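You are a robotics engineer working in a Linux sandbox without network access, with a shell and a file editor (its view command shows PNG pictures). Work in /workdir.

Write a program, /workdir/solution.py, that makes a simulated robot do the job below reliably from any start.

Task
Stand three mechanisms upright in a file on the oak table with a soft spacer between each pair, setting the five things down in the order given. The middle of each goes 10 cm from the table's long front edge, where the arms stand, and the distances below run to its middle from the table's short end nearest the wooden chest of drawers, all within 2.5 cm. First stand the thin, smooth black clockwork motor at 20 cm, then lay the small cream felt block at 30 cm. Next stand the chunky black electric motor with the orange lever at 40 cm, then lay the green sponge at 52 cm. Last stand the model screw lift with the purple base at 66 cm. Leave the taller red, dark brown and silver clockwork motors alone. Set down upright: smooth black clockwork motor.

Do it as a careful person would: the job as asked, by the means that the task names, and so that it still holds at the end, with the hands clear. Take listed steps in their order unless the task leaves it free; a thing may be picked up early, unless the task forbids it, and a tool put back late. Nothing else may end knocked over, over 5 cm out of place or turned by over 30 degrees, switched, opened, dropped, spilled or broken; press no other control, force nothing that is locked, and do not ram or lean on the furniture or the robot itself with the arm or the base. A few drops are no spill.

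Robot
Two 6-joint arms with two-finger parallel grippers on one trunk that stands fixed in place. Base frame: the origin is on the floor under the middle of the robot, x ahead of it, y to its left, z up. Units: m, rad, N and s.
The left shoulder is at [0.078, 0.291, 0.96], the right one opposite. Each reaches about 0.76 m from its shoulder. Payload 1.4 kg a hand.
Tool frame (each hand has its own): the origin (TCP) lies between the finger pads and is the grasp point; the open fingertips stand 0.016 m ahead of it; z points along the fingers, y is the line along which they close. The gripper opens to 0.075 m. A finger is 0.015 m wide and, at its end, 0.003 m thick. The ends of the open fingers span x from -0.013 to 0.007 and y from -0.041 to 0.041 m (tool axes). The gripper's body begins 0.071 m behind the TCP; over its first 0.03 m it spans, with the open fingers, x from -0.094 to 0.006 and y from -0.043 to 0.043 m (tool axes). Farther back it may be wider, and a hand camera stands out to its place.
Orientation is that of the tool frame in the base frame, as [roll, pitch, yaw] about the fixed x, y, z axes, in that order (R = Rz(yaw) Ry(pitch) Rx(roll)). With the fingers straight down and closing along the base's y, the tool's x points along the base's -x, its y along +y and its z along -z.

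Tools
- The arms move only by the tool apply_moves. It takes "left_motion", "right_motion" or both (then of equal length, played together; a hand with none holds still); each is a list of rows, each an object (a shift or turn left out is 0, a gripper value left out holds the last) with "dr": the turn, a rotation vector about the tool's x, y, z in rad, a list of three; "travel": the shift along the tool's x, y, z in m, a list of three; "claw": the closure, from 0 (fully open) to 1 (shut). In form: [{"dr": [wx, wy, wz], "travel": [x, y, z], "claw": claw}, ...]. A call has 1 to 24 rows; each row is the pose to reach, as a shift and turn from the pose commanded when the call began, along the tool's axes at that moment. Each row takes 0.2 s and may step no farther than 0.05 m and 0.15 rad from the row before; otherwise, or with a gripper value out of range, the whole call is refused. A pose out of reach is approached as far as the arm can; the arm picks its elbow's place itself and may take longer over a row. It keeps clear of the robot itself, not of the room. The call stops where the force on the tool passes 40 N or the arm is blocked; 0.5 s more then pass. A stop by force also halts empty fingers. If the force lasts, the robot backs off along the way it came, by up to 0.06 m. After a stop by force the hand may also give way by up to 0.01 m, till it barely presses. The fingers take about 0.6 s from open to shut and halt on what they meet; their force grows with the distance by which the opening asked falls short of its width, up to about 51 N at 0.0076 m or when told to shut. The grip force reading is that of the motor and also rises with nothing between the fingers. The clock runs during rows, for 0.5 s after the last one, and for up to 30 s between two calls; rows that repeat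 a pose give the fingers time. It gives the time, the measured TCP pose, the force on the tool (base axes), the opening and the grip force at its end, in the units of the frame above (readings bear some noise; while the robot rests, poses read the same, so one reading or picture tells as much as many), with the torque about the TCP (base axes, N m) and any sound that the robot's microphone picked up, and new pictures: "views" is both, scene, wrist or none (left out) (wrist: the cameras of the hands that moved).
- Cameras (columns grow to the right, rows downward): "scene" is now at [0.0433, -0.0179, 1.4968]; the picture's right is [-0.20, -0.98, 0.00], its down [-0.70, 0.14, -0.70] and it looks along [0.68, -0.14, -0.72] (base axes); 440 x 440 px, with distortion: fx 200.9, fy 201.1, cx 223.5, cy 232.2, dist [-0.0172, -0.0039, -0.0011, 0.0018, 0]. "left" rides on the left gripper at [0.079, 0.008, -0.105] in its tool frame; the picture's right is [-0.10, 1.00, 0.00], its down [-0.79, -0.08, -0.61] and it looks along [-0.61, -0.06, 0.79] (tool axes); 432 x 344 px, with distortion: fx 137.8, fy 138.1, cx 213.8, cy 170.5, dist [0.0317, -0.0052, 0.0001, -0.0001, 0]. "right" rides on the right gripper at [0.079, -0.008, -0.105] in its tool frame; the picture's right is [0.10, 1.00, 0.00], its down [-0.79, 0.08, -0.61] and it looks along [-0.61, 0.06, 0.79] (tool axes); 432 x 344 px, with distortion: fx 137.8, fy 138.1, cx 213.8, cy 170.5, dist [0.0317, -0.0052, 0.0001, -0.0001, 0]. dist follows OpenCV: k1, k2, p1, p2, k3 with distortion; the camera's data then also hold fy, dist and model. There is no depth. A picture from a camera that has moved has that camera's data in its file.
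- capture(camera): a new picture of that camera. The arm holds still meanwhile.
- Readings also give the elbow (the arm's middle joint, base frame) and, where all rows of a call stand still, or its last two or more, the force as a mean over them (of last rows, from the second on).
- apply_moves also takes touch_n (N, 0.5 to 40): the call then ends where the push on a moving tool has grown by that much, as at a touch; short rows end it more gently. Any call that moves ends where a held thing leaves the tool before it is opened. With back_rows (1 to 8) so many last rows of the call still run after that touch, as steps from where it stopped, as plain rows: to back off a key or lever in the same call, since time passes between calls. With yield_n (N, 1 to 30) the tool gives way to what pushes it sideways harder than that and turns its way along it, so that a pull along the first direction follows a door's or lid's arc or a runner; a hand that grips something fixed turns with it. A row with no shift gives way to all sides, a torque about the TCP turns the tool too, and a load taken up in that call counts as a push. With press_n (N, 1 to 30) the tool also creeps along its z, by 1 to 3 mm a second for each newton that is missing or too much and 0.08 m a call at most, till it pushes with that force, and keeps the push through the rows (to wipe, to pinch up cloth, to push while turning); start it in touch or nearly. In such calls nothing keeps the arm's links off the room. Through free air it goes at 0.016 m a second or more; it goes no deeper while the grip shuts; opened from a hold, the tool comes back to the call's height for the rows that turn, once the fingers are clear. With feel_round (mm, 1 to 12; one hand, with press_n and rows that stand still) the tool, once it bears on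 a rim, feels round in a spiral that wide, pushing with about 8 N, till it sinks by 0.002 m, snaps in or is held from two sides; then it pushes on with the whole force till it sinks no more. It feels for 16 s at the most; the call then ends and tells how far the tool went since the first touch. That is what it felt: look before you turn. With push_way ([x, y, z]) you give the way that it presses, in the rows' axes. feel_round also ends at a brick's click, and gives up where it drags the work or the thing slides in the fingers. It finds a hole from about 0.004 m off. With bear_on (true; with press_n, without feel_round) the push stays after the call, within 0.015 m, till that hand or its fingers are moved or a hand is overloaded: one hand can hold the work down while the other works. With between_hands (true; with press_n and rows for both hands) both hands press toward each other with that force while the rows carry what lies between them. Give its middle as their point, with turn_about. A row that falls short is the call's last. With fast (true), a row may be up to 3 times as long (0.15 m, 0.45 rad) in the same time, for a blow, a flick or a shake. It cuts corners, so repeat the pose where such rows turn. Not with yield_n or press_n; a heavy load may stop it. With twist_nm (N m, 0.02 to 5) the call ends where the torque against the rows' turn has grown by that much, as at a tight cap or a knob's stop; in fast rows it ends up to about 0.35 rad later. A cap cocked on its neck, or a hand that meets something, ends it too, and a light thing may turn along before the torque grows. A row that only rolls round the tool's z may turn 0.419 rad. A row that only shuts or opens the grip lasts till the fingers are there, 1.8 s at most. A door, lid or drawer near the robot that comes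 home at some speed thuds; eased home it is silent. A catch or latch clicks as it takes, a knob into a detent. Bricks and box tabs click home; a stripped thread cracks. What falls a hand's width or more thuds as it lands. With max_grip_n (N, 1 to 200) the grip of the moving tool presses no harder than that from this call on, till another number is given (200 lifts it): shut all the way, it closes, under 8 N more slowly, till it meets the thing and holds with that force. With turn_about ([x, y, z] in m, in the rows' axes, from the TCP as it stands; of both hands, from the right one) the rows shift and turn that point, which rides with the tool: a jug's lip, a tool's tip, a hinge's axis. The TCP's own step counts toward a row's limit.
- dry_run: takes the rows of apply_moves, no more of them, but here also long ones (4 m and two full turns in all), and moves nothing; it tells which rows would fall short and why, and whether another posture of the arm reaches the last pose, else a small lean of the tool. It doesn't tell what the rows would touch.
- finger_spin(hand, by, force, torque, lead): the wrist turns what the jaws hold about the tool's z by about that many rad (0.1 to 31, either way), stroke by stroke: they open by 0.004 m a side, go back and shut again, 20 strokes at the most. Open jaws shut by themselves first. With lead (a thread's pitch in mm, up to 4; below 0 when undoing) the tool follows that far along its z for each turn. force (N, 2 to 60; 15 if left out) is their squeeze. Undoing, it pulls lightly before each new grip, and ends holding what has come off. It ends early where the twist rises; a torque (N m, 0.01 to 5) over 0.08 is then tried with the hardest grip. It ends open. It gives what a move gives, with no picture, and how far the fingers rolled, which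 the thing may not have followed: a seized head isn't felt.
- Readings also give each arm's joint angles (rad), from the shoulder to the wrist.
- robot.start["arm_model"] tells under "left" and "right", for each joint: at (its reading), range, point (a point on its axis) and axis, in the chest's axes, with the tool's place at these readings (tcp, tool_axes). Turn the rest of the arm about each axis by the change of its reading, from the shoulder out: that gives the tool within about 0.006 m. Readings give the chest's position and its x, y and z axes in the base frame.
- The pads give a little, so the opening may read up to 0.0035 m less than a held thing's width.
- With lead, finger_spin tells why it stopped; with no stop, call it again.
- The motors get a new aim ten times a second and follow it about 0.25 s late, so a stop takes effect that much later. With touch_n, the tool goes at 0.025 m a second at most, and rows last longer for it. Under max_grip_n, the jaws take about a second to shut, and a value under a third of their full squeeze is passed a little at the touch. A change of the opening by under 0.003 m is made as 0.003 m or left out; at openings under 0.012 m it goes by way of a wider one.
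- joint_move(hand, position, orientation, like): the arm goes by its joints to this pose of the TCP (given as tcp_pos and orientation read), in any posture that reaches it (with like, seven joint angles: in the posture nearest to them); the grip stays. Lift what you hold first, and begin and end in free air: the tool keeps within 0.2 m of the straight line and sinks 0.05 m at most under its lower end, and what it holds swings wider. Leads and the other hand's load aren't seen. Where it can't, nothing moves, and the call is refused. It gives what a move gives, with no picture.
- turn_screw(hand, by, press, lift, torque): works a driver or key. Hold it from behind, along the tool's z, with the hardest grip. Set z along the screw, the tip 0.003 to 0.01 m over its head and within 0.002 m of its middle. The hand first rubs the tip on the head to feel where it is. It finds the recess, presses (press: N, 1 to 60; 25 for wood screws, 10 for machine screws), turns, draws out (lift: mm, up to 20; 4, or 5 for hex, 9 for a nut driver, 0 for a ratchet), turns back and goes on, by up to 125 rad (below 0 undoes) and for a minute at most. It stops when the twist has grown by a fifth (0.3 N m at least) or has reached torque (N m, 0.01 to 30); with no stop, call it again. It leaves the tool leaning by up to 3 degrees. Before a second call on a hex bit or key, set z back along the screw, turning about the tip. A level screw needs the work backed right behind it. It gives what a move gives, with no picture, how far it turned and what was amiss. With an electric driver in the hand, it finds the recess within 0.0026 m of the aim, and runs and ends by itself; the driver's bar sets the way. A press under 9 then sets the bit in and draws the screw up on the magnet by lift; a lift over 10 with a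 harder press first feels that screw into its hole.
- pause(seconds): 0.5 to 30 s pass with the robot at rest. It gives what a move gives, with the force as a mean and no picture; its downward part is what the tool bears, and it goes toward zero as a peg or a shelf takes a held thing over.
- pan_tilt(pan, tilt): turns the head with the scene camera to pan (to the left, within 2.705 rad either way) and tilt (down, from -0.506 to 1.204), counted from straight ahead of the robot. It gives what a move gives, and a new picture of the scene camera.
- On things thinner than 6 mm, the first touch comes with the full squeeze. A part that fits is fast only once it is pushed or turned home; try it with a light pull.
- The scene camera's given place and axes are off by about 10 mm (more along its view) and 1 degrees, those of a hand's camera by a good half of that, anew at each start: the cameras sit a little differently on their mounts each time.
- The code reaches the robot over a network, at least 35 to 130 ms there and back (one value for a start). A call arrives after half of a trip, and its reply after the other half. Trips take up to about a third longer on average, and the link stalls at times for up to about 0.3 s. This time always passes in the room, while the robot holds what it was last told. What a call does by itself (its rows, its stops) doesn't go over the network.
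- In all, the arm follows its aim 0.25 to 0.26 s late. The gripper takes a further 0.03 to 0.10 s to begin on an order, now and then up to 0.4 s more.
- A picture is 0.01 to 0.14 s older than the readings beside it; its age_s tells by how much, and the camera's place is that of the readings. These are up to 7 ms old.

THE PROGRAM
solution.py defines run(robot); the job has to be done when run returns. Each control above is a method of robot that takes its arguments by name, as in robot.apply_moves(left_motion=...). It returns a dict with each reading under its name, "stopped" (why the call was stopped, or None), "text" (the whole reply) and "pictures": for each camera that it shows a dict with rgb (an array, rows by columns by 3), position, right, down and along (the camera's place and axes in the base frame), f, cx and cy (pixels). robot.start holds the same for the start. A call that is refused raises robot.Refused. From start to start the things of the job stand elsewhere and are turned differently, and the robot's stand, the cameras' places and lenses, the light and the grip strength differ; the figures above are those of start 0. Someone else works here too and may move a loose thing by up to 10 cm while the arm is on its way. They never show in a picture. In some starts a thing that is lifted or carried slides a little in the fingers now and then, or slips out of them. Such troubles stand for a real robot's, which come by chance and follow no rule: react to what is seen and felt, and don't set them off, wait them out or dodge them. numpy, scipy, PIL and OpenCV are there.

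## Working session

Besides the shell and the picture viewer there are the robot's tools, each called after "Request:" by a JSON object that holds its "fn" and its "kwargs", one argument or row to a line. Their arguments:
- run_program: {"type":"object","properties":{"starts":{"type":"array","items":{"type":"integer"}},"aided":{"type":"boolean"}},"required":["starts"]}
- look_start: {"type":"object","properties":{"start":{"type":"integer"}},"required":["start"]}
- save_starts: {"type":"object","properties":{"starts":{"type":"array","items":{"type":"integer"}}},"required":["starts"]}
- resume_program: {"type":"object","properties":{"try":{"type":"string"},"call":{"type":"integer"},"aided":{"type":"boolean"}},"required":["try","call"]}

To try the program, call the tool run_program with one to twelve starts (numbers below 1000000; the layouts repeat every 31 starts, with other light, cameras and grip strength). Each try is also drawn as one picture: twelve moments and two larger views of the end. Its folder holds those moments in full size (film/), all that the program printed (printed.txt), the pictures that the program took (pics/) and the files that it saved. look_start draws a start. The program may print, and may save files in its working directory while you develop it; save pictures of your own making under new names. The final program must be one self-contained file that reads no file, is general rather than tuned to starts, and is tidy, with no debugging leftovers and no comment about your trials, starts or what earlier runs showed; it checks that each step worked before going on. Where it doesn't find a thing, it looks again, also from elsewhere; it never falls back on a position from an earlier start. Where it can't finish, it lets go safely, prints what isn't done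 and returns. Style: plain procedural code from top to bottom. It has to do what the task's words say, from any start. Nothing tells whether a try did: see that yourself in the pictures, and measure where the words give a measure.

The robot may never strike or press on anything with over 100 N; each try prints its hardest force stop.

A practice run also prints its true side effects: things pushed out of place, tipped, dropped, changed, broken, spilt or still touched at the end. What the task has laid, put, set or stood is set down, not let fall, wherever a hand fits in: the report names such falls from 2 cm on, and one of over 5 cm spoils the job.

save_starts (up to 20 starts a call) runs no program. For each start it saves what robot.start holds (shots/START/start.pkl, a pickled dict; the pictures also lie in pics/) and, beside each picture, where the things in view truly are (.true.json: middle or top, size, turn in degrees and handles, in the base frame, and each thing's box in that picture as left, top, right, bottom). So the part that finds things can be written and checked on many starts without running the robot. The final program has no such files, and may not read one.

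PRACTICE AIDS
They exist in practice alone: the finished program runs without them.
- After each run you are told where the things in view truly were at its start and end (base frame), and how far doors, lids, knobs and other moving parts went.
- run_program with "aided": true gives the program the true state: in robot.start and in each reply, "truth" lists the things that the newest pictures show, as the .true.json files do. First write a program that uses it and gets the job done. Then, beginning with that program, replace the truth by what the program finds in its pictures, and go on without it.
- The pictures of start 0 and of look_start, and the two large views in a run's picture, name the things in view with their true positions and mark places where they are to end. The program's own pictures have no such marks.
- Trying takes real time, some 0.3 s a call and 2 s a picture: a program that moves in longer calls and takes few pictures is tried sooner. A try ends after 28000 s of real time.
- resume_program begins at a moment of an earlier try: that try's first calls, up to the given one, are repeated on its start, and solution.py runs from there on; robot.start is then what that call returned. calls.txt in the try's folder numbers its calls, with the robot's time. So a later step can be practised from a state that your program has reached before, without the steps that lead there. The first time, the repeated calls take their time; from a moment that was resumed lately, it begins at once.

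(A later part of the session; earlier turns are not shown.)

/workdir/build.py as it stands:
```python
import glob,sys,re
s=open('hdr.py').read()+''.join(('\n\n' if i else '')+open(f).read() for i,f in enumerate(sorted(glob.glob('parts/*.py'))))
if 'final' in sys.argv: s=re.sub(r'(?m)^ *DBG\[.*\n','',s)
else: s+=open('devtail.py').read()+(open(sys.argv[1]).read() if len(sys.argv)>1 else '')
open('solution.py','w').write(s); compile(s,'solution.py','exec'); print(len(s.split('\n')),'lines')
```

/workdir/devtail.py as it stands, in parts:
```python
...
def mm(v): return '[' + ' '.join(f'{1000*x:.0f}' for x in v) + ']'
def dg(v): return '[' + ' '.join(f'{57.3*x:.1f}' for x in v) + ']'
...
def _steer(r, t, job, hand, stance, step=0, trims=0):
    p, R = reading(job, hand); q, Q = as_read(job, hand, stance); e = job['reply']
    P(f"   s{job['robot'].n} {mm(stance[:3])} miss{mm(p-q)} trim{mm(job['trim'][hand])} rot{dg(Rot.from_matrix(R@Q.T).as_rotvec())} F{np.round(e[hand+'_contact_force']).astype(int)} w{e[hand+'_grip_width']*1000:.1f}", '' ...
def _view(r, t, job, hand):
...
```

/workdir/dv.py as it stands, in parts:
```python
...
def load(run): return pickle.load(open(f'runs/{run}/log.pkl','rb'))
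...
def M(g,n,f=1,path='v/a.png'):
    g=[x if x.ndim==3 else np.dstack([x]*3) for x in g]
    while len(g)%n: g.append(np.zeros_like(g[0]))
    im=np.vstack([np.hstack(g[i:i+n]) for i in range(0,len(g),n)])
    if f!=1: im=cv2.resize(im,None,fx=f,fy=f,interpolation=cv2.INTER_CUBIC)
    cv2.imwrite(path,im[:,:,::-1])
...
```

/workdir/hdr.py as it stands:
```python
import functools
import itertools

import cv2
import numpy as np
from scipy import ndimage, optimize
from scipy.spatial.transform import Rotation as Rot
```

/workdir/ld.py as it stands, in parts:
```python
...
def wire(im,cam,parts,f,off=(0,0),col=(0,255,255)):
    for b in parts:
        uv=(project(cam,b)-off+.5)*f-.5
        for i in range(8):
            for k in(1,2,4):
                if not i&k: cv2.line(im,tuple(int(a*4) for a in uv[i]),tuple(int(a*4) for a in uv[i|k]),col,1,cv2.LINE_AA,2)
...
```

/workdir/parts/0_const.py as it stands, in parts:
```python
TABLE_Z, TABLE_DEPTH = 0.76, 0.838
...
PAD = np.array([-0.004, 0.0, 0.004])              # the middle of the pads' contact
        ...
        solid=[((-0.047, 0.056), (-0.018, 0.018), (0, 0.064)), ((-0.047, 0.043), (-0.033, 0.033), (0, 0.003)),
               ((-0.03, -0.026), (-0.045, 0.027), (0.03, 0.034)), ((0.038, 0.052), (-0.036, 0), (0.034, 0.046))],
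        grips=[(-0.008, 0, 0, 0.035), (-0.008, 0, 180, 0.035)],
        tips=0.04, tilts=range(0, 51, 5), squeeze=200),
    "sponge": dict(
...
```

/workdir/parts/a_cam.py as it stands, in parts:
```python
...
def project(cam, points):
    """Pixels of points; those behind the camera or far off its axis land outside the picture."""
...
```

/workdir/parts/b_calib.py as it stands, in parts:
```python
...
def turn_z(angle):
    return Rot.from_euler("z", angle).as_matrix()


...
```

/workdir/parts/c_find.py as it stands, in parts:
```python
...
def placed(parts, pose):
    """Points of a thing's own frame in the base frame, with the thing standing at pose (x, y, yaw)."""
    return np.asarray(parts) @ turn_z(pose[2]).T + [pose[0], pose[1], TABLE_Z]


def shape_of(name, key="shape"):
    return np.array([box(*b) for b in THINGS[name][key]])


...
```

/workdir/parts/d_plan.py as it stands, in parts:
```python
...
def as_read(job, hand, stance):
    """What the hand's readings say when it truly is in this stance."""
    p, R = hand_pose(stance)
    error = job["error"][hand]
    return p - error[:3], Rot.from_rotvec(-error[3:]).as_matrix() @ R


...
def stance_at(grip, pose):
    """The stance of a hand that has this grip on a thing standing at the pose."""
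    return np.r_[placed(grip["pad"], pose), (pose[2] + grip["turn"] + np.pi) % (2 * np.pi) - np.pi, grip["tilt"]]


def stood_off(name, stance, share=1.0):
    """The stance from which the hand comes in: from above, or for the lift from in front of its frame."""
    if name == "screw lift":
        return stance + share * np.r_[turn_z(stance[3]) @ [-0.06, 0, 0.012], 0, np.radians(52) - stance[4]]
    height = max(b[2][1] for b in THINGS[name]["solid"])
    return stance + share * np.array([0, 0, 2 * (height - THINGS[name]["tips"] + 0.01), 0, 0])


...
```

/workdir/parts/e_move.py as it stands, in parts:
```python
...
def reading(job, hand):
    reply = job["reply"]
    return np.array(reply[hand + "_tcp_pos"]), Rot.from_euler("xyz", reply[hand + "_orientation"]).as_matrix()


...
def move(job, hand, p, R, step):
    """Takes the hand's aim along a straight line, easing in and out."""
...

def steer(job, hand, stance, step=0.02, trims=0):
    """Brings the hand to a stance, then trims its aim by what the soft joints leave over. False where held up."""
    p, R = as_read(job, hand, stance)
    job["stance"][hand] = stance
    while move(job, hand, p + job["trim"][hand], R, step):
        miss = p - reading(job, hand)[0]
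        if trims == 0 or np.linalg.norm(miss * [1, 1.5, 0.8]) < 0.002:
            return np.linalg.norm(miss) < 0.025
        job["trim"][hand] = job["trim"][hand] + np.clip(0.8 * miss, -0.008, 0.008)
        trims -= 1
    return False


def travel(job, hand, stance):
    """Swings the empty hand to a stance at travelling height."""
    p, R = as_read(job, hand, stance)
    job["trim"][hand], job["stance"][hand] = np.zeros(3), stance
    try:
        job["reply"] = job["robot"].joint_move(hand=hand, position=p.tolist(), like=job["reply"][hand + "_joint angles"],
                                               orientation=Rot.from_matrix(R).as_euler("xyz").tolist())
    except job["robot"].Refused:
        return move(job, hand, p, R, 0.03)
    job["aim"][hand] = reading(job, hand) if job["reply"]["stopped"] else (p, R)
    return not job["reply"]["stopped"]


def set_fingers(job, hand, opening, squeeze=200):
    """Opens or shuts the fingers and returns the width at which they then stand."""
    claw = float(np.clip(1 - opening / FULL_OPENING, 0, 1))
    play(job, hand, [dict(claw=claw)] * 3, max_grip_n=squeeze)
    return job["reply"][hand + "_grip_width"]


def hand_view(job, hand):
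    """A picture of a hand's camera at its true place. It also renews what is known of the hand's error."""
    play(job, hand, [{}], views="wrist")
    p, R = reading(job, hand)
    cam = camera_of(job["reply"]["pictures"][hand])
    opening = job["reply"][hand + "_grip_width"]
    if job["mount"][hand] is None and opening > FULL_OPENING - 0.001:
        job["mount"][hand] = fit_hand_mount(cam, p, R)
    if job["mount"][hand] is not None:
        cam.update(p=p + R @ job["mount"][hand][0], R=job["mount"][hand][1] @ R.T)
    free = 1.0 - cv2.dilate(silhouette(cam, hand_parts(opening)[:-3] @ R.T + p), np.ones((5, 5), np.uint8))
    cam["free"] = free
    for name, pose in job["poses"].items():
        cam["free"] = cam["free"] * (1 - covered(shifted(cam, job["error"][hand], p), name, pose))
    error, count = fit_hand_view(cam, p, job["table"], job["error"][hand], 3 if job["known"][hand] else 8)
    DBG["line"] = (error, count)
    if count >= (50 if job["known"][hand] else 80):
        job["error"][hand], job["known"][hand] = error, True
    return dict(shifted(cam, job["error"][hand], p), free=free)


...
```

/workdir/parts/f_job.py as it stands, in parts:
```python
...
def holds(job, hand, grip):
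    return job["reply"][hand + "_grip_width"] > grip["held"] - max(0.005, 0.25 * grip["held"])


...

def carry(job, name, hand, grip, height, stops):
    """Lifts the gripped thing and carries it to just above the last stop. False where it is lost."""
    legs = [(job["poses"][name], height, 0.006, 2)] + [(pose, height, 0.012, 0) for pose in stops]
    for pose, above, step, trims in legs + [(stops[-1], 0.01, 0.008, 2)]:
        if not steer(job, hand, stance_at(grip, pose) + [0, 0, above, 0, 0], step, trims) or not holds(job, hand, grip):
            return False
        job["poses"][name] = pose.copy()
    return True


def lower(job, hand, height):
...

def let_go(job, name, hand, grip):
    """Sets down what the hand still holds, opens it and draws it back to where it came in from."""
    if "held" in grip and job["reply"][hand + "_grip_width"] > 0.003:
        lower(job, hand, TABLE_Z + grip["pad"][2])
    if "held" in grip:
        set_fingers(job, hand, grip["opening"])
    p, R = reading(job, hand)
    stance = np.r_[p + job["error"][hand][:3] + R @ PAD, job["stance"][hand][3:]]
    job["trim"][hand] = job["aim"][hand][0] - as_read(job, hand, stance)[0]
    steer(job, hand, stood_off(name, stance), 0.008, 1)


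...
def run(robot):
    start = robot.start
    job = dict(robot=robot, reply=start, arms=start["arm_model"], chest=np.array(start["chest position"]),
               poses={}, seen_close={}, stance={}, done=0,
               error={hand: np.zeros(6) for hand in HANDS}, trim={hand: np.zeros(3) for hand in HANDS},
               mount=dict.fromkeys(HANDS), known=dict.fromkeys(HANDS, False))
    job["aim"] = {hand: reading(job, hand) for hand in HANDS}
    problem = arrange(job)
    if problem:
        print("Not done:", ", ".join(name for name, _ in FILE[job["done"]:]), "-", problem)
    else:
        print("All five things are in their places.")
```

View /workdir/runs/009_start4/film.png

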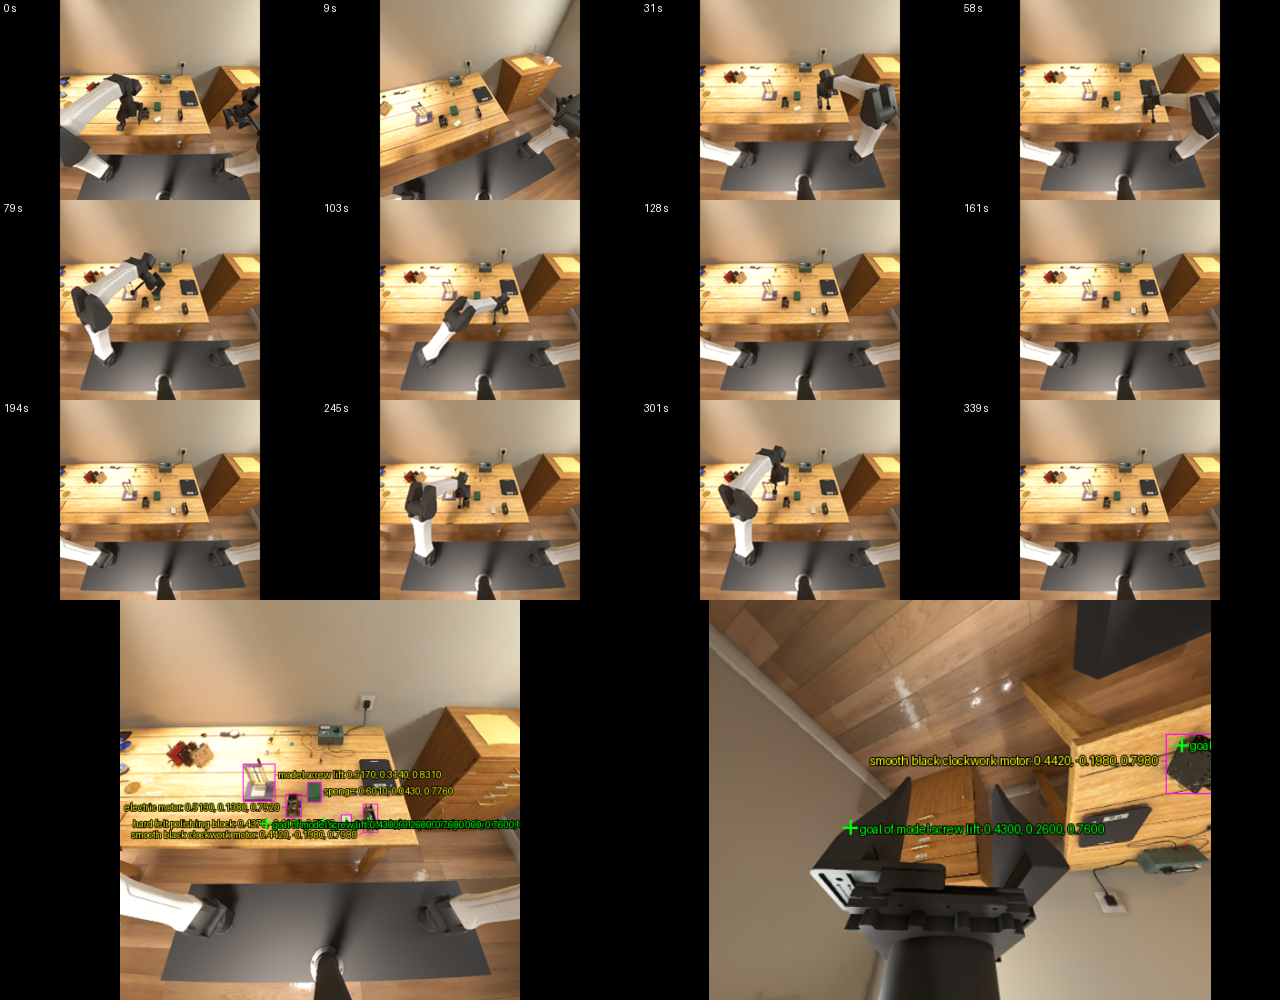

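```bash
cd /workdir && cat sv.py dv.py ld.py; ls runs/009_start4/pics | head -80; cat runs/009_start4/calls.txt | sed -n 92,106p | cut -c1-200
```

```text
# sv.py run i j k ... : hand views with fit and likeness
from ld import *
import sys
ims=[]; run=None
for a in sys.argv[1:]:
    if 'start' in a: L=load(a); continue
    v=L[int(a)]; cam=dict(v['cam']); cam['rgb']=cam['rgb'].astype('f4'); cam['grey']=cam['rgb'].mean(2); cam['free']=cam['free'].astype('f4')
    name=v.get('name'); im=cam['rgb'].astype('u1').copy(); like=likeness(cam,v['table'],THINGS[name]['colour'])*cam['free'] if name else cam['free']
    b=np.dstack([((like+1)*127).astype('u1')]*3)
    if name: wire(b,cam,placed(shape_of(name)[:2],v['poses'][name]),1,col=(0,200,255)); wire(b,cam,placed(shape_of(name)[:2],v['found']),1,col=(255,0,0))
    for u in project(cam,table_marks(v['table'],100)[:,:3]): cv2.circle(im,tuple(int(round(a)) for a in u),0,(0,0,255),-1)
    ims.append(np.vstack([x[:250,56:376][::-1,::-1] for x in(im,b)]))
M(ims,min(len(ims),5))
import pickle,glob,numpy as np,cv2
from scipy.spatial.transform import Rotation as Rot
NAMES=dict(clock='smooth black clockwork motor',felt='hard felt polishing block',motor='electric motor',sponge='sponge',lift='model screw lift')
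def load(run): return pickle.load(open(f'runs/{run}/log.pkl','rb'))
def tr(L): return {t['name']:t for r in L for t in r.get('truth',[])}
def corner(L):
    t=tr(L)['table front']['top']; return np.array([t[0]-.13,t[1]-1.0])
S5=[0,1,2,3,4,5,9,10,13,14,22,28]
def M(g,n,f=1,path='v/a.png'):
    g=[x if x.ndim==3 else np.dstack([x]*3) for x in g]
    while len(g)%n: g.append(np.zeros_like(g[0]))
    im=np.vstack([np.hstack(g[i:i+n]) for i in range(0,len(g),n)])
    if f!=1: im=cv2.resize(im,None,fx=f,fy=f,interpolation=cv2.INTER_CUBIC)
    cv2.imwrite(path,im[:,:,::-1])
def proj(p,P):
    R=np.array([p['right'],p['down'],p['along']]); c=(P-p['position'])@R.T
    z=np.maximum(c[...,2],1e-3); x=c[...,0]/z; y=c[...,1]/z; k1,k2,p1,p2,k3=p['dist']; r=x*x+y*y
    g=1+k1*r+k2*r*r
    return np.stack([p['f']*(x*g+2*p1*x*y+p2*(r+2*x*x))+p['cx'],p['fy']*(y*g+p1*(r+2*y*y)+2*p2*x*y)+p['cy']],-1)
from dv import *
DBG={}
for f in ['hdr.py']+sorted(glob.glob('parts/*.py')): exec(compile(open(f).read(),f,'exec'))
np.set_printoptions(precision=4,suppress=True,linewidth=170)
def toolpose(r,h): return np.array(r[h+'_tcp_pos']),Rot.from_euler('xyz',r[h+'_orientation']).as_matrix()
LONG=dict(clock='clockwork motor',felt='felt block',motor='electric motor',sponge='sponge',lift='screw lift')
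def tpose(t,n):
    if 'corners' in t:
        c=np.array(t['corners']); d=c[0]-c[3]; y=np.arctan2(d[1],d[0])
    else: y=np.radians(t.get('yaw',0)+(90 if n=='lift' else 0))
    return np.array([t['centre'][0],t['centre'][1],y])
def wire(im,cam,parts,f,off=(0,0),col=(0,255,255)):
    for b in parts:
        uv=(project(cam,b)-off+.5)*f-.5
        for i in range(8):
            for k in(1,2,4):
                if not i&k: cv2.line(im,tuple(int(a*4) for a in uv[i]),tuple(int(a*4) for a in uv[i|k]),col,1,cv2.LINE_AA,2)
def handcam(r,h,m,table,guess=np.zeros(6),span=8):
    p,R=toolpose(r,h); cam=camera_of(r['pictures'][h]); cam.update(p=p+R@m[0],R=m[1]@R.T)
    cam['free']=1-cv2.dilate(silhouette(cam,hand_parts(r[h+'_grip_width'])[:-3]@R.T+p),np.ones((5,5),'u1')).astype('f4')
    v,n=fit_hand_view(cam,p,table,guess,span); return shifted(cam,v,p),v,n
def views():
    for v in pickle.load(open('views.pkl','rb')):
        c=v['cam']; c['rgb']=c['rgb'].astype('f4'); c['grey']=c['rgb'].mean(2); c['free']=c['free'].astype('f4'); yield v
000_left.json
000_left.png
000_right.json
000_right.png
000_scene.json
000_scene.png
006_scene.json
006_scene.png
007_scene.json
007_scene.png
008_scene.json
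008_scene.png
010_left.json
010_left.png
014_right.json
014_right.png
016_scene.json
016_scene.png
023_right.json
023_right.png
026_right.json
026_right.png
058_right.json
058_right.png
064_scene.json
064_scene.png
071_left.json
071_left.png
074_left.json
074_left.png
104_left.json
104_left.png
110_scene.json
110_scene.png
117_left.json
117_left.png
119_left.json
119_left.png
136_scene.json
136_scene.png
143_left.json
143_left.png
145_left.json
145_left.png
162_scene.json
162_scene.png
170_left.json
170_left.png
173_left.json
173_left.png
193_scene.json
193_scene.png
200_left.json
200_left.png
205_left.json
205_left.png
223_scene.json
223_scene.png
230_left.json
230_left.png
232_left.json
232_left.png
250_scene.json
250_scene.png
256_left.json
256_left.png
258_left.json
258_left.png
275_scene.json
275_scene.png
92 131.6 s joint_move
93 133.0 s apply_moves
94 134.3 s apply_moves
95 136.3 s apply_moves
96 137.3 s apply_moves
97 138.1 s apply_moves
98 139.8 s apply_moves
99 140.6 s apply_moves
100 141.6 s apply_moves
101 143.4 s apply_moves
102 144.8 s apply_moves
103 145.8 s apply_moves
104 146.8 s apply_moves
105 147.7 s apply_moves
106 148.7 s apply_moves
```

```bash
cd /workdir && cat > t_x.py <<'E'
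from ld import *
import sys
# t_x.py name run i j ...: zoomed crops with solid wireframe
ims=[]
for a in sys.argv[1:]:
    if 'start' in a: L=load(a); continue
    v=L[int(a)]; cam=dict(v['cam']); name=v['name']; P=placed(shape_of(name,'solid'),v['found'])
    uv=project(cam,P).reshape(-1,2); c=np.clip(uv.mean(0),[70,70],[362,274]).astype(int); o=c-70; f=4
    im=cv2.resize(((cam['rgb'][o[1]:o[1]+140,o[0]:o[0]+140]/255.)**.6*255).astype('u1'),None,fx=f,fy=f,interpolation=cv2.INTER_CUBIC)
    b=im.copy(); wire(b,cam,P,f,o)
    ims.append(np.vstack([im[::-1,::-1],b[::-1,::-1]]))
M(ims,len(ims))
E
python t_x.py 009_start4 8 9
```

```text
(no output)
```

View /workdir/v/a.png

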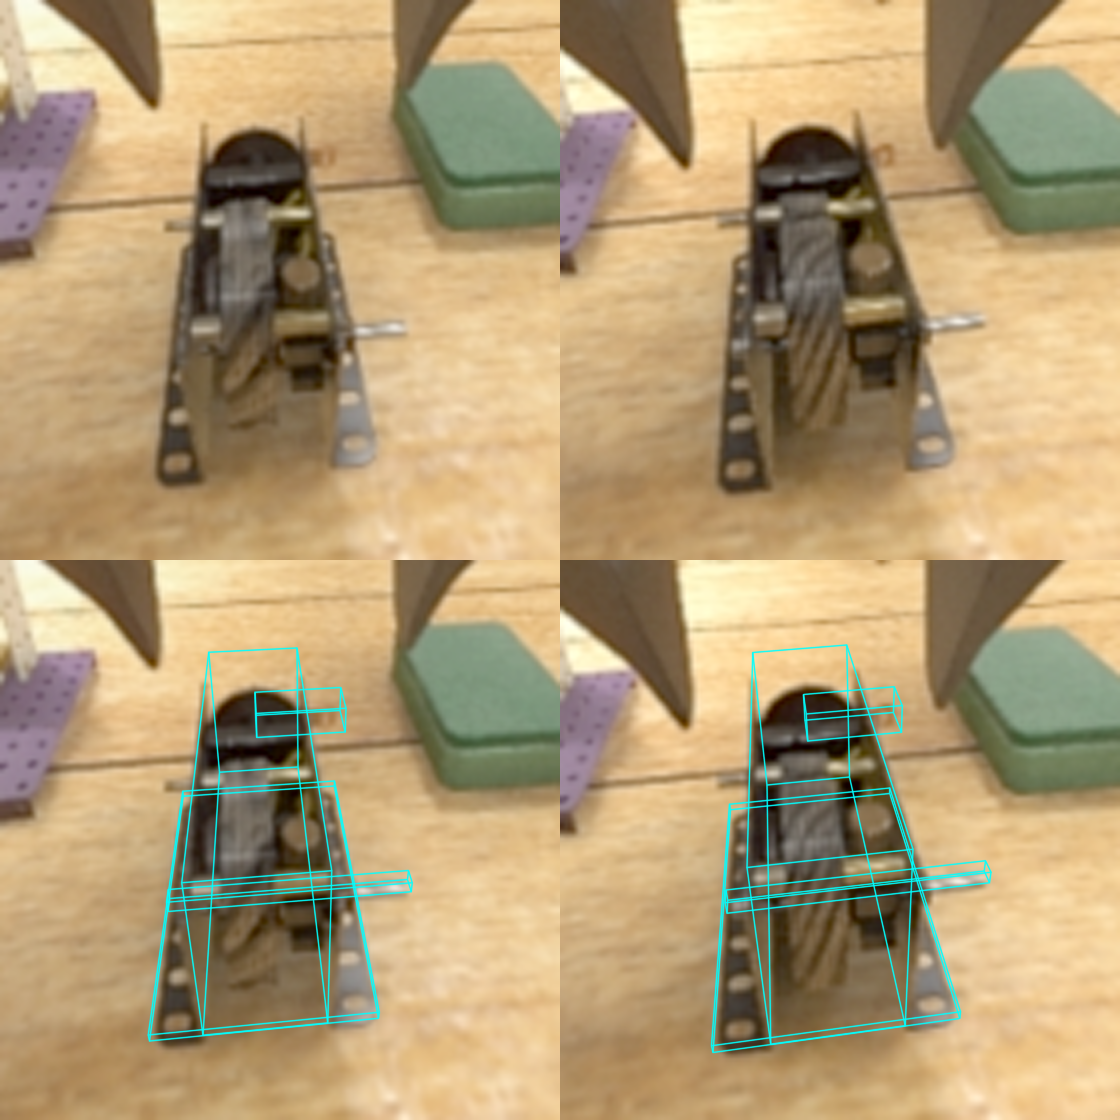

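```bash
cd /workdir && cat > solution.py <<'E'
import numpy as np
from scipy.spatial.transform import Rotation as Rot
def run(robot):
    r=robot.start
    def go(d):
        nonlocal r
        R=Rot.from_euler('xyz',r['left_orientation']).as_matrix()
        r=robot.apply_moves(left_motion=[dict(travel=(np.array(d)@R*s).tolist()) for s in (.3,.6,1,1)])
    def w():
        nonlocal r
        r=robot.apply_moves(left_motion=[dict(claw=1)]*3); a=r['left_grip_width']; p=r['left_tcp_pos']
        r=robot.apply_moves(left_motion=[dict(claw=0)]*3); print(p,a)
    w()
    for d in ([0,0,.008],[.014,0,0],[.014,0,0],[-.042,0,0],[-.012,0,0],[.026,0,.006]): go(d); w()
E
```

```text
(no output)
```

Request:
{"fn": "resume_program", "kwargs": {
  "try": "009_start4",
  "call": 101
}}

```text
start 4: the program ran to its end; ended at 172 s after 20 calls; force stops 0; side effects: none; picture: runs/010_start4/film.png
truly, at the start (base frame, m): smooth black clockwork motor middle [0.493, -0.161, 0.798], turned 0.0 degrees; table front top [0.46, 0.6, 0.76], turned -90.0 degrees; hard felt polishing block middle [0.459, 0.04, 0.771], turned -64.0 degrees; electric motor middle [0.519, 0.154, 0.792], turned 0.0 degrees; sponge middle [0.601, 0.043, 0.776]; model screw lift middle [0.617, 0.314, 0.831], turned -90.0 degrees; electric motor shaft middle [0.491, 0.141, 0.792], turned to 0.0 degrees (shut 0.0, open 360.0); smooth black clockwork motor drive shaft middle [0.512, -0.162, 0.83], turned to 0.0 degrees (shut 0.0, open 360.0); lift screw crank middle [0.654, 0.3, 0.878], turned to -0.0 degrees (shut 0.0, open 2160.0); lift platform middle [0.63, 0.314, 0.781], slid to -0.0 (shut 0.0, open 0.049)
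truly, at the end (base frame, m): smooth black clockwork motor middle [0.442, -0.198, 0.798], turned 5.0 degrees; table front top [0.46, 0.6, 0.76], turned -90.0 degrees; hard felt polishing block middle [0.437, -0.1, 0.771], turned -1.0 degrees; electric motor middle [0.518, 0.157, 0.792], turned 0.0 degrees; sponge middle [0.601, 0.043, 0.776]; model screw lift middle [0.617, 0.314, 0.831], turned -90.0 degrees; lift platform middle [0.63, 0.314, 0.781], slid to -0.0 (shut 0.0, open 0.049); lift screw crank middle [0.654, 0.3, 0.878], turned to -0.0 degrees (shut 0.0, open 2160.0); black lead plug middle [0.825, 0.01, 0.767], turned -90.0 degrees; smooth black clockwork motor drive shaft middle [0.461, -0.197, 0.83], turned to 0.0 degrees (shut 0.0, open 360.0)
truly, parts that move: electric motor shaft turns from 0 (shut) to 360 (open) degrees: 0 at the start, 0 to 0 on the way, 0 at the end; smooth black clockwork motor drive shaft turns from 0 (shut) to 360 (open) degrees: 0 at the start, 0 to 0 on the way, 0 at the end; lift screw crank turns from 0 (shut) to 2160 (open) degrees: -0 at the start, -0 to -0 on the way, -0 at the end; lift platform slides from 0 (shut) to 49 (open) mm: -0 at the start, -0 to -0 on the way, -0 at the end
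[0.5096, 0.1538, 0.8224] 0.048
[0.5068, 0.1526, 0.8233] 0.0375
[0.521, 0.1545, 0.8282] 0.048
[0.5372, 0.1526, 0.8297] 0.0375
[0.4931, 0.1547, 0.8202] 0.0375
[0.4813, 0.1556, 0.8201] 0.0396
[0.5069, 0.1538, 0.8342] 0.0375
```

```bash
cd /workdir
sed -n '/^plan clock/,/^survey/p' runs/009_start4/out.txt; sed -n '/^plan clock/,/^survey/p' runs/009_start6/out.txt | tail -28;  sed -n '/^plan felt/,/^survey/p' runs/009_start6/out.txt
```

```text
plan clockwork motor 0s cost 1 right pad[-12 0 60] turn/tilt[0.0 25.0] open49 h12 stops [('[100 200]', 0)]
   s17 [483 -161 944] miss[1 3 2] trim[0 0 0] rot[0.2 0.0 0.3] F[2 2 1] w48.9 
   s19 [483 -161 904] miss[-1 1 0] trim[-0 -2 -5] rot[0.3 -0.3 0.2] F[0 1 2] w48.9 
  view2 c20 right err[1 2 5][-1.4 -1.5 0.2] n163 
  refit clockwork motor d[0 -0][-0.0] match 0.71 shown 1.00 
   s21 [483 -161 866] miss[-0 1 1] trim[-0 -2 -5] rot[0.3 -0.2 0.1] F[2 1 1] w48.9 
  view3 c22 right err[0 2 5][-1.4 -1.6 0.1] n144 
  refit clockwork motor d[-6 0][-0.3] match 0.73 shown 1.00 
   s26 [477 -161 866] miss[2 0 1] trim[2 -1 5] rot[0.1 0.4 0.2] F[6 2 1] w48.9 
   s29 [477 -161 820] miss[-2 -1 -2] trim[-2 -2 -5] rot[0.3 -0.1 0.2] F[1 0 1] w48.9 
 take c30 clockwork motor True held 0.0234 pad[-14 0 58]
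   s33 [475 -161 830] miss[-10 -3 -2] trim[4 0 11] rot[-0.8 3.4 0.2] F[-3 -1 -3] w23.4 
   s34 [416 -200 830] miss[6 4 9] trim[4 0 11] rot[0.6 -0.1 0.1] F[2 2 0] w23.4 
   s37 [416 -200 828] miss[5 3 10] trim[-5 -6 -5] rot[1.7 -2.1 0.2] F[1 1 8] w23.4 
 carry c37 True w 0.0234
   s38 [416 -200 828] miss[5 3 10] trim[-7 -8 -8] rot[1.9 -2.7 0.2] F[2 2 9] w23.4 
   s39 [416 -200 828] miss[5 2 10] trim[-9 -9 -11] rot[2.1 -3.3 0.2] F[ 1  2 10] w23.4 
   s40 [416 -200 828] miss[5 2 9] trim[-11 -10 -14] rot[2.4 -3.8 0.2] F[ 0  2 12] w23.4 
   s41 [416 -200 828] miss[5 2 9] trim[-13 -11 -17] rot[2.5 -4.2 0.1] F[-1  2 14] w23.4 
   s42 [416 -200 828] miss[5 2 9] trim[0 0 0] rot[2.7 -4.7 0.1] F[-2  2 15] w23.4 FAIL
   s43 [416 -200 828] miss[6 2 8] trim[-2 -1 -3] rot[1.3 -3.1 0.5] F[-9  1 19] w23.4 
   s44 [416 -200 828] miss[6 2 8] trim[-4 -2 -6] rot[1.3 -3.2 0.5] F[-5  2 22] w23.4 
   s45 [416 -200 828] miss[6 2 8] trim[-4 -2 -1] rot[1.3 -3.2 0.5] F[-4  2 18] w23.4 
   s47 [395 -211 886] miss[1 -2 -8] trim[0 0 0] rot[-2.4 5.8 0.2] F[ 0  0 -3] w49.5 FAIL
  view4 c48 right err[-1 3 7][-1.4 -1.4 0.2] n159 
  refit clockwork motor d[9 4][4.3] match 0.70 shown 1.00 
   s49 [395 -211 926] miss[1 -0 2] trim[0 0 0] rot[-0.4 -0.6 -0.1] F[ 1  0 -2] w49.5 
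   s50 [395 -211 1010] miss[-0 -0 1] trim[0 0 0] rot[-0.4 -0.5 -0.1] F[ 0  0 -2] w49.5 
survey c53 t71 screw[287 715]-1/0.59 scale[393 114]0/0.89 spong[274 443]-0/0.90 clock[109 203]5/0.72 elect[191 555]0/0.66 felt [128 439]-62/0.78 
   s17 [483 -179 944] miss[0 1 1] trim[0 0 0] rot[0.3 0.3 0.1] F[4 1 2] w49.0 
   s19 [483 -179 904] miss[-0 1 1] trim[-0 -1 -4] rot[0.4 -0.4 0.2] F[4 2 2] w49.0 
  view2 c20 right err[0 -3 -4][1.9 3.3 -3.7] n139 
  refit clockwork motor d[-6 0][0.6] match 0.76 shown 1.00 
   s22 [477 -179 866] miss[-0 -0 -0] trim[-1 -1 -6] rot[0.4 -0.5 0.2] F[0 0 2] w49.0 
  view3 c23 right err[-1 -4 -4][1.9 3.4 -3.7] n109 
  refit clockwork motor d[-1 1][0.2] match 0.82 shown 1.00 
   s25 [475 -178 866] miss[-0 -1 -1] trim[-2 0 -5] rot[0.4 -0.4 0.1] F[0 0 1] w49.0 
   s26 [475 -178 820] miss[1 0 1] trim[-2 0 -5] rot[0.4 -0.5 0.1] F[0 0 2] w49.0 
 take c27 clockwork motor True held 0.0235 pad[-11 0 61]
   s30 [476 -178 833] miss[-6 -2 -1] trim[7 2 11] rot[-0.8 2.8 0.2] F[-4 -2 -4] w23.5 
   s31 [369 -200 833] miss[-5 -2 -1] trim[7 2 11] rot[-1.0 3.8 0.3] F[ 4  2 -4] w23.5 
   s34 [369 -200 831] miss[-2 -0 -1] trim[14 4 10] rot[-0.9 3.5 0.4] F[-3 -2 -5] w23.5 
 carry c34 True w 0.0235
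   s35 [369 -200 831] miss[-1 -0 -3] trim[15 4 7] rot[-0.9 3.5 0.4] F[-2 -2 -2] w23.5 
   s36 [369 -200 831] miss[1 1 -5] trim[15 5 4] rot[-0.9 3.4 0.4] F[-2 -2 -2] w23.5 
   s37 [369 -200 831] miss[3 1 -6] trim[15 4 1] rot[-0.6 3.0 0.4] F[-1 -2 -2] w23.5 
   s38 [369 -200 831] miss[4 1 -8] trim[14 4 -2] rot[-0.5 2.7 0.3] F[ 1  0 -2] w23.5 
   s39 [369 -200 831] miss[4 2 -9] trim[12 3 -5] rot[-0.4 2.2 0.4] F[ 2  0 -1] w23.5 
   s40 [369 -200 831] miss[5 2 -10] trim[10 2 -8] rot[-0.3 1.7 0.3] F[1 1 1] w23.5 
   s41 [369 -200 831] miss[7 2 -11] trim[8 1 -11] rot[0.0 0.8 0.3] F[2 1 1] w23.5 
   s42 [369 -200 831] miss[7 2 -10] trim[8 1 -6] rot[0.0 0.8 0.3] F[ 3  0 -2] w23.5 
   s45 [376 -198 906] miss[-0 -1 -1] trim[2 -0 5] rot[0.0 0.8 0.2] F[ 0  0 -3] w49.5 
  view4 c46 right err[1 -4 -4][1.7 3.2 -4.0] n161 
  refit clockwork motor d[11 2][-0.3] match 0.74 shown 1.00 
   s47 [376 -198 946] miss[0 -1 -0] trim[2 -0 5] rot[-0.3 0.8 -0.1] F[-1  0 -3] w49.5 
   s48 [376 -198 1010] miss[2 -1 0] trim[2 -0 5] rot[-0.2 0.6 -0.1] F[ 0  0 -3] w49.5 
survey c51 t69 screw[173 678]-0/0.58 scale[394 115]-0/0.87 spong[266 323]-0/0.84 clock[110 202]-0/0.61 elect[205 468]-1/0.66 felt [250 400]0/0.78 
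plan felt block 2s cost 13 right pad[0 0 21] turn/tilt[90.0 45.0] open75 h55 stops [('[100 300]', -90)]
   s54 [531 0 875] miss[2 -3 5] trim[0 0 0] rot[0.0 -0.5 -0.1] F[-10  -4  -2] w75.0 
   s57 [531 0 835] miss[-2 -1 -3] trim[-2 2 -3] rot[-0.1 -0.2 -0.1] F[-5 -3 -1] w75.0 
  view5 c58 right err[1 -4 -7][-0.6 6.6 -3.6] n110 
  refit felt block d[2 4][2.6] match 0.85 shown 1.00 
   s59 [532 0 811] miss[1 0 1] trim[-2 2 -3] rot[-0.3 -0.3 -0.5] F[-2  0  2] w75.0 
  view6 c60 right err[1 -8 -7][-0.7 6.8 -3.5] n96 
  refit felt block d[-1 2][-4.2] match 0.79 shown 1.00 
   s64 [532 3 811] miss[0 1 2] trim[2 2 9] rot[-0.1 0.8 0.2] F[ 1  0 -1] w75.0 
   s67 [532 3 781] miss[1 -0 4] trim[-2 -2 -5] rot[0.5 -0.4 0.0] F[1 1 2] w75.0 
 take c68 felt block True held 0.0596 pad[-0 -0 25]
   s70 [532 2 840] miss[1 0 -2] trim[3 0 3] rot[-0.0 0.6 0.3] F[-2 -1 -1] w59.6 
   s71 [380 -100 840] miss[2 -0 -1] trim[3 0 3] rot[-0.4 0.6 0.3] F[ 3  2 -1] w59.1 
   s73 [380 -100 795] miss[1 -0 1] trim[-0 -1 -2] rot[0.1 0.1 0.2] F[ 2 -1  2] w59.1 
 carry c73 True w 0.0591
   s74 [380 -100 795] miss[0 -1 -3] trim[-0 -1 -5] rot[0.1 0.1 0.2] F[0 0 2] w59.1 
   s75 [380 -100 795] miss[0 -0 -5] trim[-1 -0 -8] rot[0.2 -0.2 0.2] F[ 1 -1  3] w59.1 
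   s76 [380 -100 795] miss[1 0 -5] trim[-1 -0 -11] rot[0.0 -0.4 0.1] F[ 0 -1  5] w59.1 
   s77 [380 -100 795] miss[3 1 -5] trim[-1 -0 -14] rot[0.3 -1.1 -0.2] F[-1 -1  6] w59.1 
   s78 [380 -100 795] miss[3 1 -4] trim[-1 -0 -9] rot[0.3 -1.1 -0.2] F[1 0 0] w59.1 
   s81 [382 -99 845] miss[-0 -0 -1] trim[1 3 3] rot[-0.8 0.3 -0.3] F[ 1 -1 -4] w75.0 
  view7 c82 right err[-2 -8 -3][0.6 4.4 -3.7] n73 
  refit felt block d[13 -0][2.5] match 0.92 shown 1.00 
   s83 [382 -99 885] miss[-2 2 -1] trim[1 3 3] rot[-0.5 0.4 0.1] F[ 0  2 -2] w75.0 
   s84 [382 -99 1010] miss[0 3 -3] trim[1 3 3] rot[-0.7 0.5 0.2] F[-1 -1 -2] w75.0 
survey c87 t125 screw[173 679]-0/0.58 scale[394 115]0/0.87 spong[266 322]-1/0.84 clock[110 201]-0/0.61 elect[204 468]-0/0.64 felt [113 300]-91/0.61 
```

```bash
cd /workdir && grep -h TEXT runs/*/out.txt | head; cat > solution.py <<'E'
import numpy as np
def run(robot):
    r=robot.apply_moves(left_motion=[dict(travel=[0,0,-.03*i]) for i in range(1,4)]); print(r['text'][:300]); print(list(r.keys()))
    r=robot.apply_moves(left_motion=[dict(travel=[-.04*i,0,0]) for i in range(1,16)]); print(r['text'][:900], r['stopped'])
    r=robot.apply_moves(left_motion=[dict(travel=[0,0,0])]); print(r['left_tcp_pos'],r['left_orientation'],r['text'][:100])
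E
```

```text
  TEXT 3 left hand out of reach, approached as far as the arm can: row 15 (row 15: joint 4 at its end (1 is at the shoulder); short by 0.007 m and 0.0 rad)
  TEXT 12 left hand out of reach, approached as far as the arm can: row 15 (row 15: joint 4 at its end (1 is at the shoulder); short by 0.008 m and 0.017 rad)
  TEXT 99 left hand out of reach, approached as far as the arm can: row 21 (row 21: joint 4 at its end (1 is at the shoulder); short by 0.012 m and 0.035 rad)
  TEXT 137 left hand out of reach, approached as far as the arm can: row 21 (row 21: joint 4 at its end (1 is at the shoulder); short by 0.012 m and 0.035 rad)
```

Request:
{"fn": "resume_program", "kwargs": {
  "try": "009_start4",
  "call": 2
}}

```text
start 4: the program ran to its end; ended at 5 s after 3 calls; force stops 0; side effects: none; picture: runs/011_start4/film.png
truly, at the start (base frame, m): smooth black clockwork motor middle [0.493, -0.161, 0.798], turned 0.0 degrees; table front top [0.46, 0.6, 0.76], turned -90.0 degrees; hard felt polishing block middle [0.459, 0.04, 0.771], turned -64.0 degrees; electric motor middle [0.519, 0.154, 0.792], turned 0.0 degrees; sponge middle [0.601, 0.043, 0.776]; model screw lift middle [0.617, 0.314, 0.831], turned -90.0 degrees; electric motor shaft middle [0.491, 0.141, 0.792], turned to 0.0 degrees (shut 0.0, open 360.0); smooth black clockwork motor drive shaft middle [0.512, -0.162, 0.83], turned to 0.0 degrees (shut 0.0, open 360.0); lift screw crank middle [0.654, 0.3, 0.878], turned to -0.0 degrees (shut 0.0, open 2160.0); lift platform middle [0.63, 0.314, 0.781], slid to -0.0 (shut 0.0, open 0.049)
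truly, at the end (base frame, m): smooth black clockwork motor middle [0.493, -0.161, 0.798], turned 0.0 degrees; table front top [0.46, 0.6, 0.76], turned -90.0 degrees; hard felt polishing block middle [0.459, 0.04, 0.771], turned -64.0 degrees; electric motor middle [0.519, 0.154, 0.792], turned 0.0 degrees; sponge middle [0.601, 0.043, 0.776]; model screw lift middle [0.617, 0.314, 0.831], turned -90.0 degrees; smooth black clockwork motor drive shaft middle [0.512, -0.162, 0.83], turned to 0.0 degrees (shut 0.0, open 360.0)
truly, parts that move: electric motor shaft turns from 0 (shut) to 360 (open) degrees: 0 at the start, 0 to 0 on the way, 0 at the end; smooth black clockwork motor drive shaft turns from 0 (shut) to 360 (open) degrees: 0 at the start, 0 to 0 on the way, 0 at the end; lift screw crank turns from 0 (shut) to 2160 (open) degrees: -0 at the start, -0 to -0 on the way, -0 at the end; lift platform slides from 0 (shut) to 49 (open) mm: -0 at the start, -0 to -0 on the way, -0 at the end
time_s: 3.7
left_tcp_pos: [0.1867, 0.6106, 1.0577]
left_orientation: [3.134, 0.201, -2.62]
left_contact_force: [-1.3, -6.8, -4.6]
left_moment: [0.04, 0.04, 0.02]
left_grip_width: 0.075
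left_gripper_force: 0.0
left_joint angles: [-1.162, 0.286, 0.0, 1.164, 1.525, 1.457, -0.63]
left_elbow: [0.098, 0.3
['stopped', 'text', 'time_s', 'left_tcp_pos', 'left_orientation', 'left_contact_force', 'left_moment', 'left_grip_width', 'left_gripper_force', 'left_joint angles', 'left_elbow', 'left hand out of reach, approached as far as the arm can', 'right_tcp_pos', 'right_orientation', 'right_contact_force', 'right_moment', 'right_grip_width', 'right_gripper_force', 'right_joint angles', 'right_elbow', "left joints allow a turn about the tool's z of", 'chest position', 'chest axes', 'head pan, tilt', 'pictures']
time_s: 4.5
left_tcp_pos: [0.1933, 0.6174, 1.0582]
left_orientation: [3.129, 0.211, -2.618]
left_contact_force: [-2.8, -3.1, -4.2]
left_moment: [0.08, 0.07, 0.0]
left_grip_width: 0.075
left_gripper_force: 0.1
left_joint angles: [-1.154, 0.314, 0.0, 1.124, 1.525, 1.457, -0.62]
left_elbow: [0.1011, 0.393, 1.211]
left hand out of reach, approached as far as the arm can: row 1 (row 1: joint 4 at its end (1 is at the shoulder); short by 0.032 m and 0.0 rad)
right_tcp_pos: [0.2841, -0.432, 0.9763]
right_orientation: [-3.131, 0.002, 3.138]
right_contact_force: [-0.1, 0.1, -0.6]
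right_moment: [-0.04, -0.04, 0.01]
right_grip_width: 0.075
right_gripper_force: 0.0
right_joint angles: [-0.454, 0.096, 0.0, 1.74, 1.299, 1.58, -0.45]
right_elbow: [0.1009, -0.32, 1.223]
left joints allow a turn about the tool's z of: [1.396, -0.175]
chest position: [0.0001, -0.0002, 0.96]
chest axes: [[1.0, 0.0, 0.0], [ None
[0.1933, 0.6174, 1.0582] [3.129, 0.211, -2.618] time_s: 5.3
left_tcp_pos: [0.1933, 0.6174, 1.0582]
left_orientation: [3.129, 0.211, -2.618]
left_con
```

```bash
cd /workdir && python - <<'E'
import re
def sub(f,a,b,n=1):
    s=open(f).read(); assert s.count(a)>=1,(f,a); open(f,'w').write(s.replace(a,b) if n==0 else s.replace(a,b,n))
def func(f,name,new):
    s=open(f).read(); m=re.search(r'(?ms)^def '+name+r'\(.*?(?=^\S|\Z)',s[s.index('def '+name+'('):]); i=s.index('def '+name+'(')
    j=re.search(r'(?m)^\S',s[i+4:].split('\n',1)[1]); body=s[i+4:].split('\n',1)
    end=i+4+len(body[0])+1+j.start() if j else len(s)
    open(f,'w').write(s[:i]+new.strip('\n')+('\n\n\n' if j else '\n')+s[end:])
open('ed.py','w').write('''import re
def sub(f,a,b,n=1):
    f='parts/'+f if f[1]=='_' else f
    s=open(f).read(); assert s.count(a)>=1,(f,a); open(f,'w').write(s.replace(a,b) if n==0 else s.replace(a,b,n))
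def func(f,name,new):
    f='parts/'+f if f[1]=='_' else f
    s=open(f).read(); i=s.index('def '+name+'(')
    body=s[i:].split('\\n',1); j=re.search(r'(?m)^\\S',body[1])
    end=i+len(body[0])+1+j.start() if j else len(s)
    open(f,'w').write(s[:i]+(new.strip('\\n')+('\\n\\n\\n' if j else '\\n') if new.strip() else '')+s[end:])
''')
E
python - <<'E'
from ed import *
sub('0_const.py','''((0.038, 0.052), (-0.036, 0), (0.034, 0.046))],
        grips=[(-0.008, 0, 0, 0.035), (-0.008, 0, 180, 0.035)],
        tips=0.04,''','''((0.038, 0.052), (-0.036, 0), (0.034, 0.046)),
               ((0.006, 0.012), (0, 0.03), (0.052, 0.058))],
        grips=[(-0.019, 0, 0, 0.037)],
        tips=0.042,''')
func('e_move.py','play','''
def offset_pose(p, R, offset):
    return p + offset[:3], Rot.from_rotvec(offset[3:]).as_matrix() @ R


def play(job, hand, rows, **options):
    """Runs rows with one hand. False where they were cut short; the hand's aim is then where it stands."""
    reply = job["reply"] = job["robot"].apply_moves(**{hand + "_motion": rows}, **options)
    if reply["stopped"] or "out of reach" in reply["text"]:
        job["aim"][hand] = offset_pose(*reading(job, hand), job["trim"][hand])
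        return False
    return True
''')
func('e_move.py','steer','''
def steer(job, hand, stance, step=0.02, trims=0):
    """Brings the hand to a stance, then trims its aim by what the soft joints leave over. False where held up."""
    p, R = as_read(job, hand, stance)
    job["stance"][hand] = stance
    while move(job, hand, *offset_pose(p, R, job["trim"][hand]), step):
        at_p, at_R = reading(job, hand)
        miss = np.r_[p - at_p, Rot.from_matrix(R @ at_R.T).as_rotvec()]
        if trims == 0 or np.linalg.norm(miss * [1, 1.5, 0.8, 0.06, 0.06, 0.06]) < 0.0022:
            return np.linalg.norm(miss[:3]) < 0.03
        job["trim"][hand] = job["trim"][hand] + 0.85 * miss * min(1, 0.018 / np.linalg.norm(miss[:3]))
        trims -= 1
    return False
''')
sub('e_move.py','job["trim"][hand], job["stance"][hand] = np.zeros(3), stance','job["trim"][hand], job["stance"][hand] = np.zeros(6), stance')
sub('f_job.py','trim={hand: np.zeros(3) for','trim={hand: np.zeros(6) for')
func('f_job.py','carry','''
def carry(job, name, hand, grip, height, stops):
    """Lifts the gripped thing and carries it to just above the last stop. False where it is lost."""
    legs = [(job["poses"][name], height, 0.006, 4)] + [(pose, height, 0.012, 0) for pose in stops]
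    for pose, above, step, trims in legs + [(stops[-1], 0.008, 0.008, 2)]:
        if not steer(job, hand, stance_at(grip, pose) + [0, 0, above, 0, 0], step, trims) or not holds(job, hand, grip):
            return False
        job["poses"][name] = pose.copy()
    return True
''')
func('f_job.py','lower','''
def stance_now(job, hand):
    """The stance in which the hand truly is, by its readings."""
    p, R = reading(job, hand)
    error = job["error"][hand]
    return np.r_[p + error[:3] + Rot.from_rotvec(error[3:]).apply(R @ PAD), job["stance"][hand][3:]]


def lower(job, hand, height):
    """Lets the hand sink till the table has taken the load over, which should be with the pads at this height."""
    stance = job["stance"][hand].copy()
    for _ in range(12):
        before = stance_now(job, hand)[2]
        if before < height + 0.011:
            break
        stance[2] -= min(before - height - 0.006, 0.03)
        steer(job, hand, stance, 0.006)
        if before - stance_now(job, hand)[2] < 0.002 and job["reply"][hand + "_contact_force"][2] > 5:
            break
    push = 0.009
    while push < 0.02:
        stance[2] = stance_now(job, hand)[2]
        job["trim"][hand] = np.array([0, 0, -push, 0, 0, 0])
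        steer(job, hand, stance, 0.004)
        now = stance_now(job, hand)[2]
        if now < height - 0.004 or (stance[2] - now < 0.0015 and now < height + 0.003):
            break
        push = push + 0.006 if stance[2] - now < 0.0015 else push
    job["trim"][hand] = np.array([0, 0, -0.004, 0, 0, 0])
    steer(job, hand, stance_now(job, hand))
''')
func('f_job.py','let_go','''
def let_go(job, name, hand, grip):
    """Sets down what the hand still holds, opens it and draws it back to where it came in from."""
    if "held" in grip and job["reply"][hand + "_grip_width"] > 0.003:
        lower(job, hand, TABLE_Z + grip["pad"][2])
    if "held" in grip:
        set_fingers(job, hand, grip["opening"])
    job["trim"][hand] = np.zeros(6)
    steer(job, hand, stood_off(name, stance_now(job, hand)), 0.008, 1)
''')
sub('f_job.py','''    p, R = reading(job, hand)
    pad = (p + job["error"][hand][:3] + R @ PAD - [pose[0], pose[1], TABLE_Z]) @ turn_z(pose[2])
''','''    pad = (stance_now(job, hand)[:3] - [pose[0], pose[1], TABLE_Z]) @ turn_z(pose[2])
''')
sub('devtail.py',"trim{mm(job['trim'][hand])}","trim{mm(job['trim'][hand][:3])}{dg(job['trim'][hand][3:])}")
E
python build.py
```

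```text
1049 lines
```

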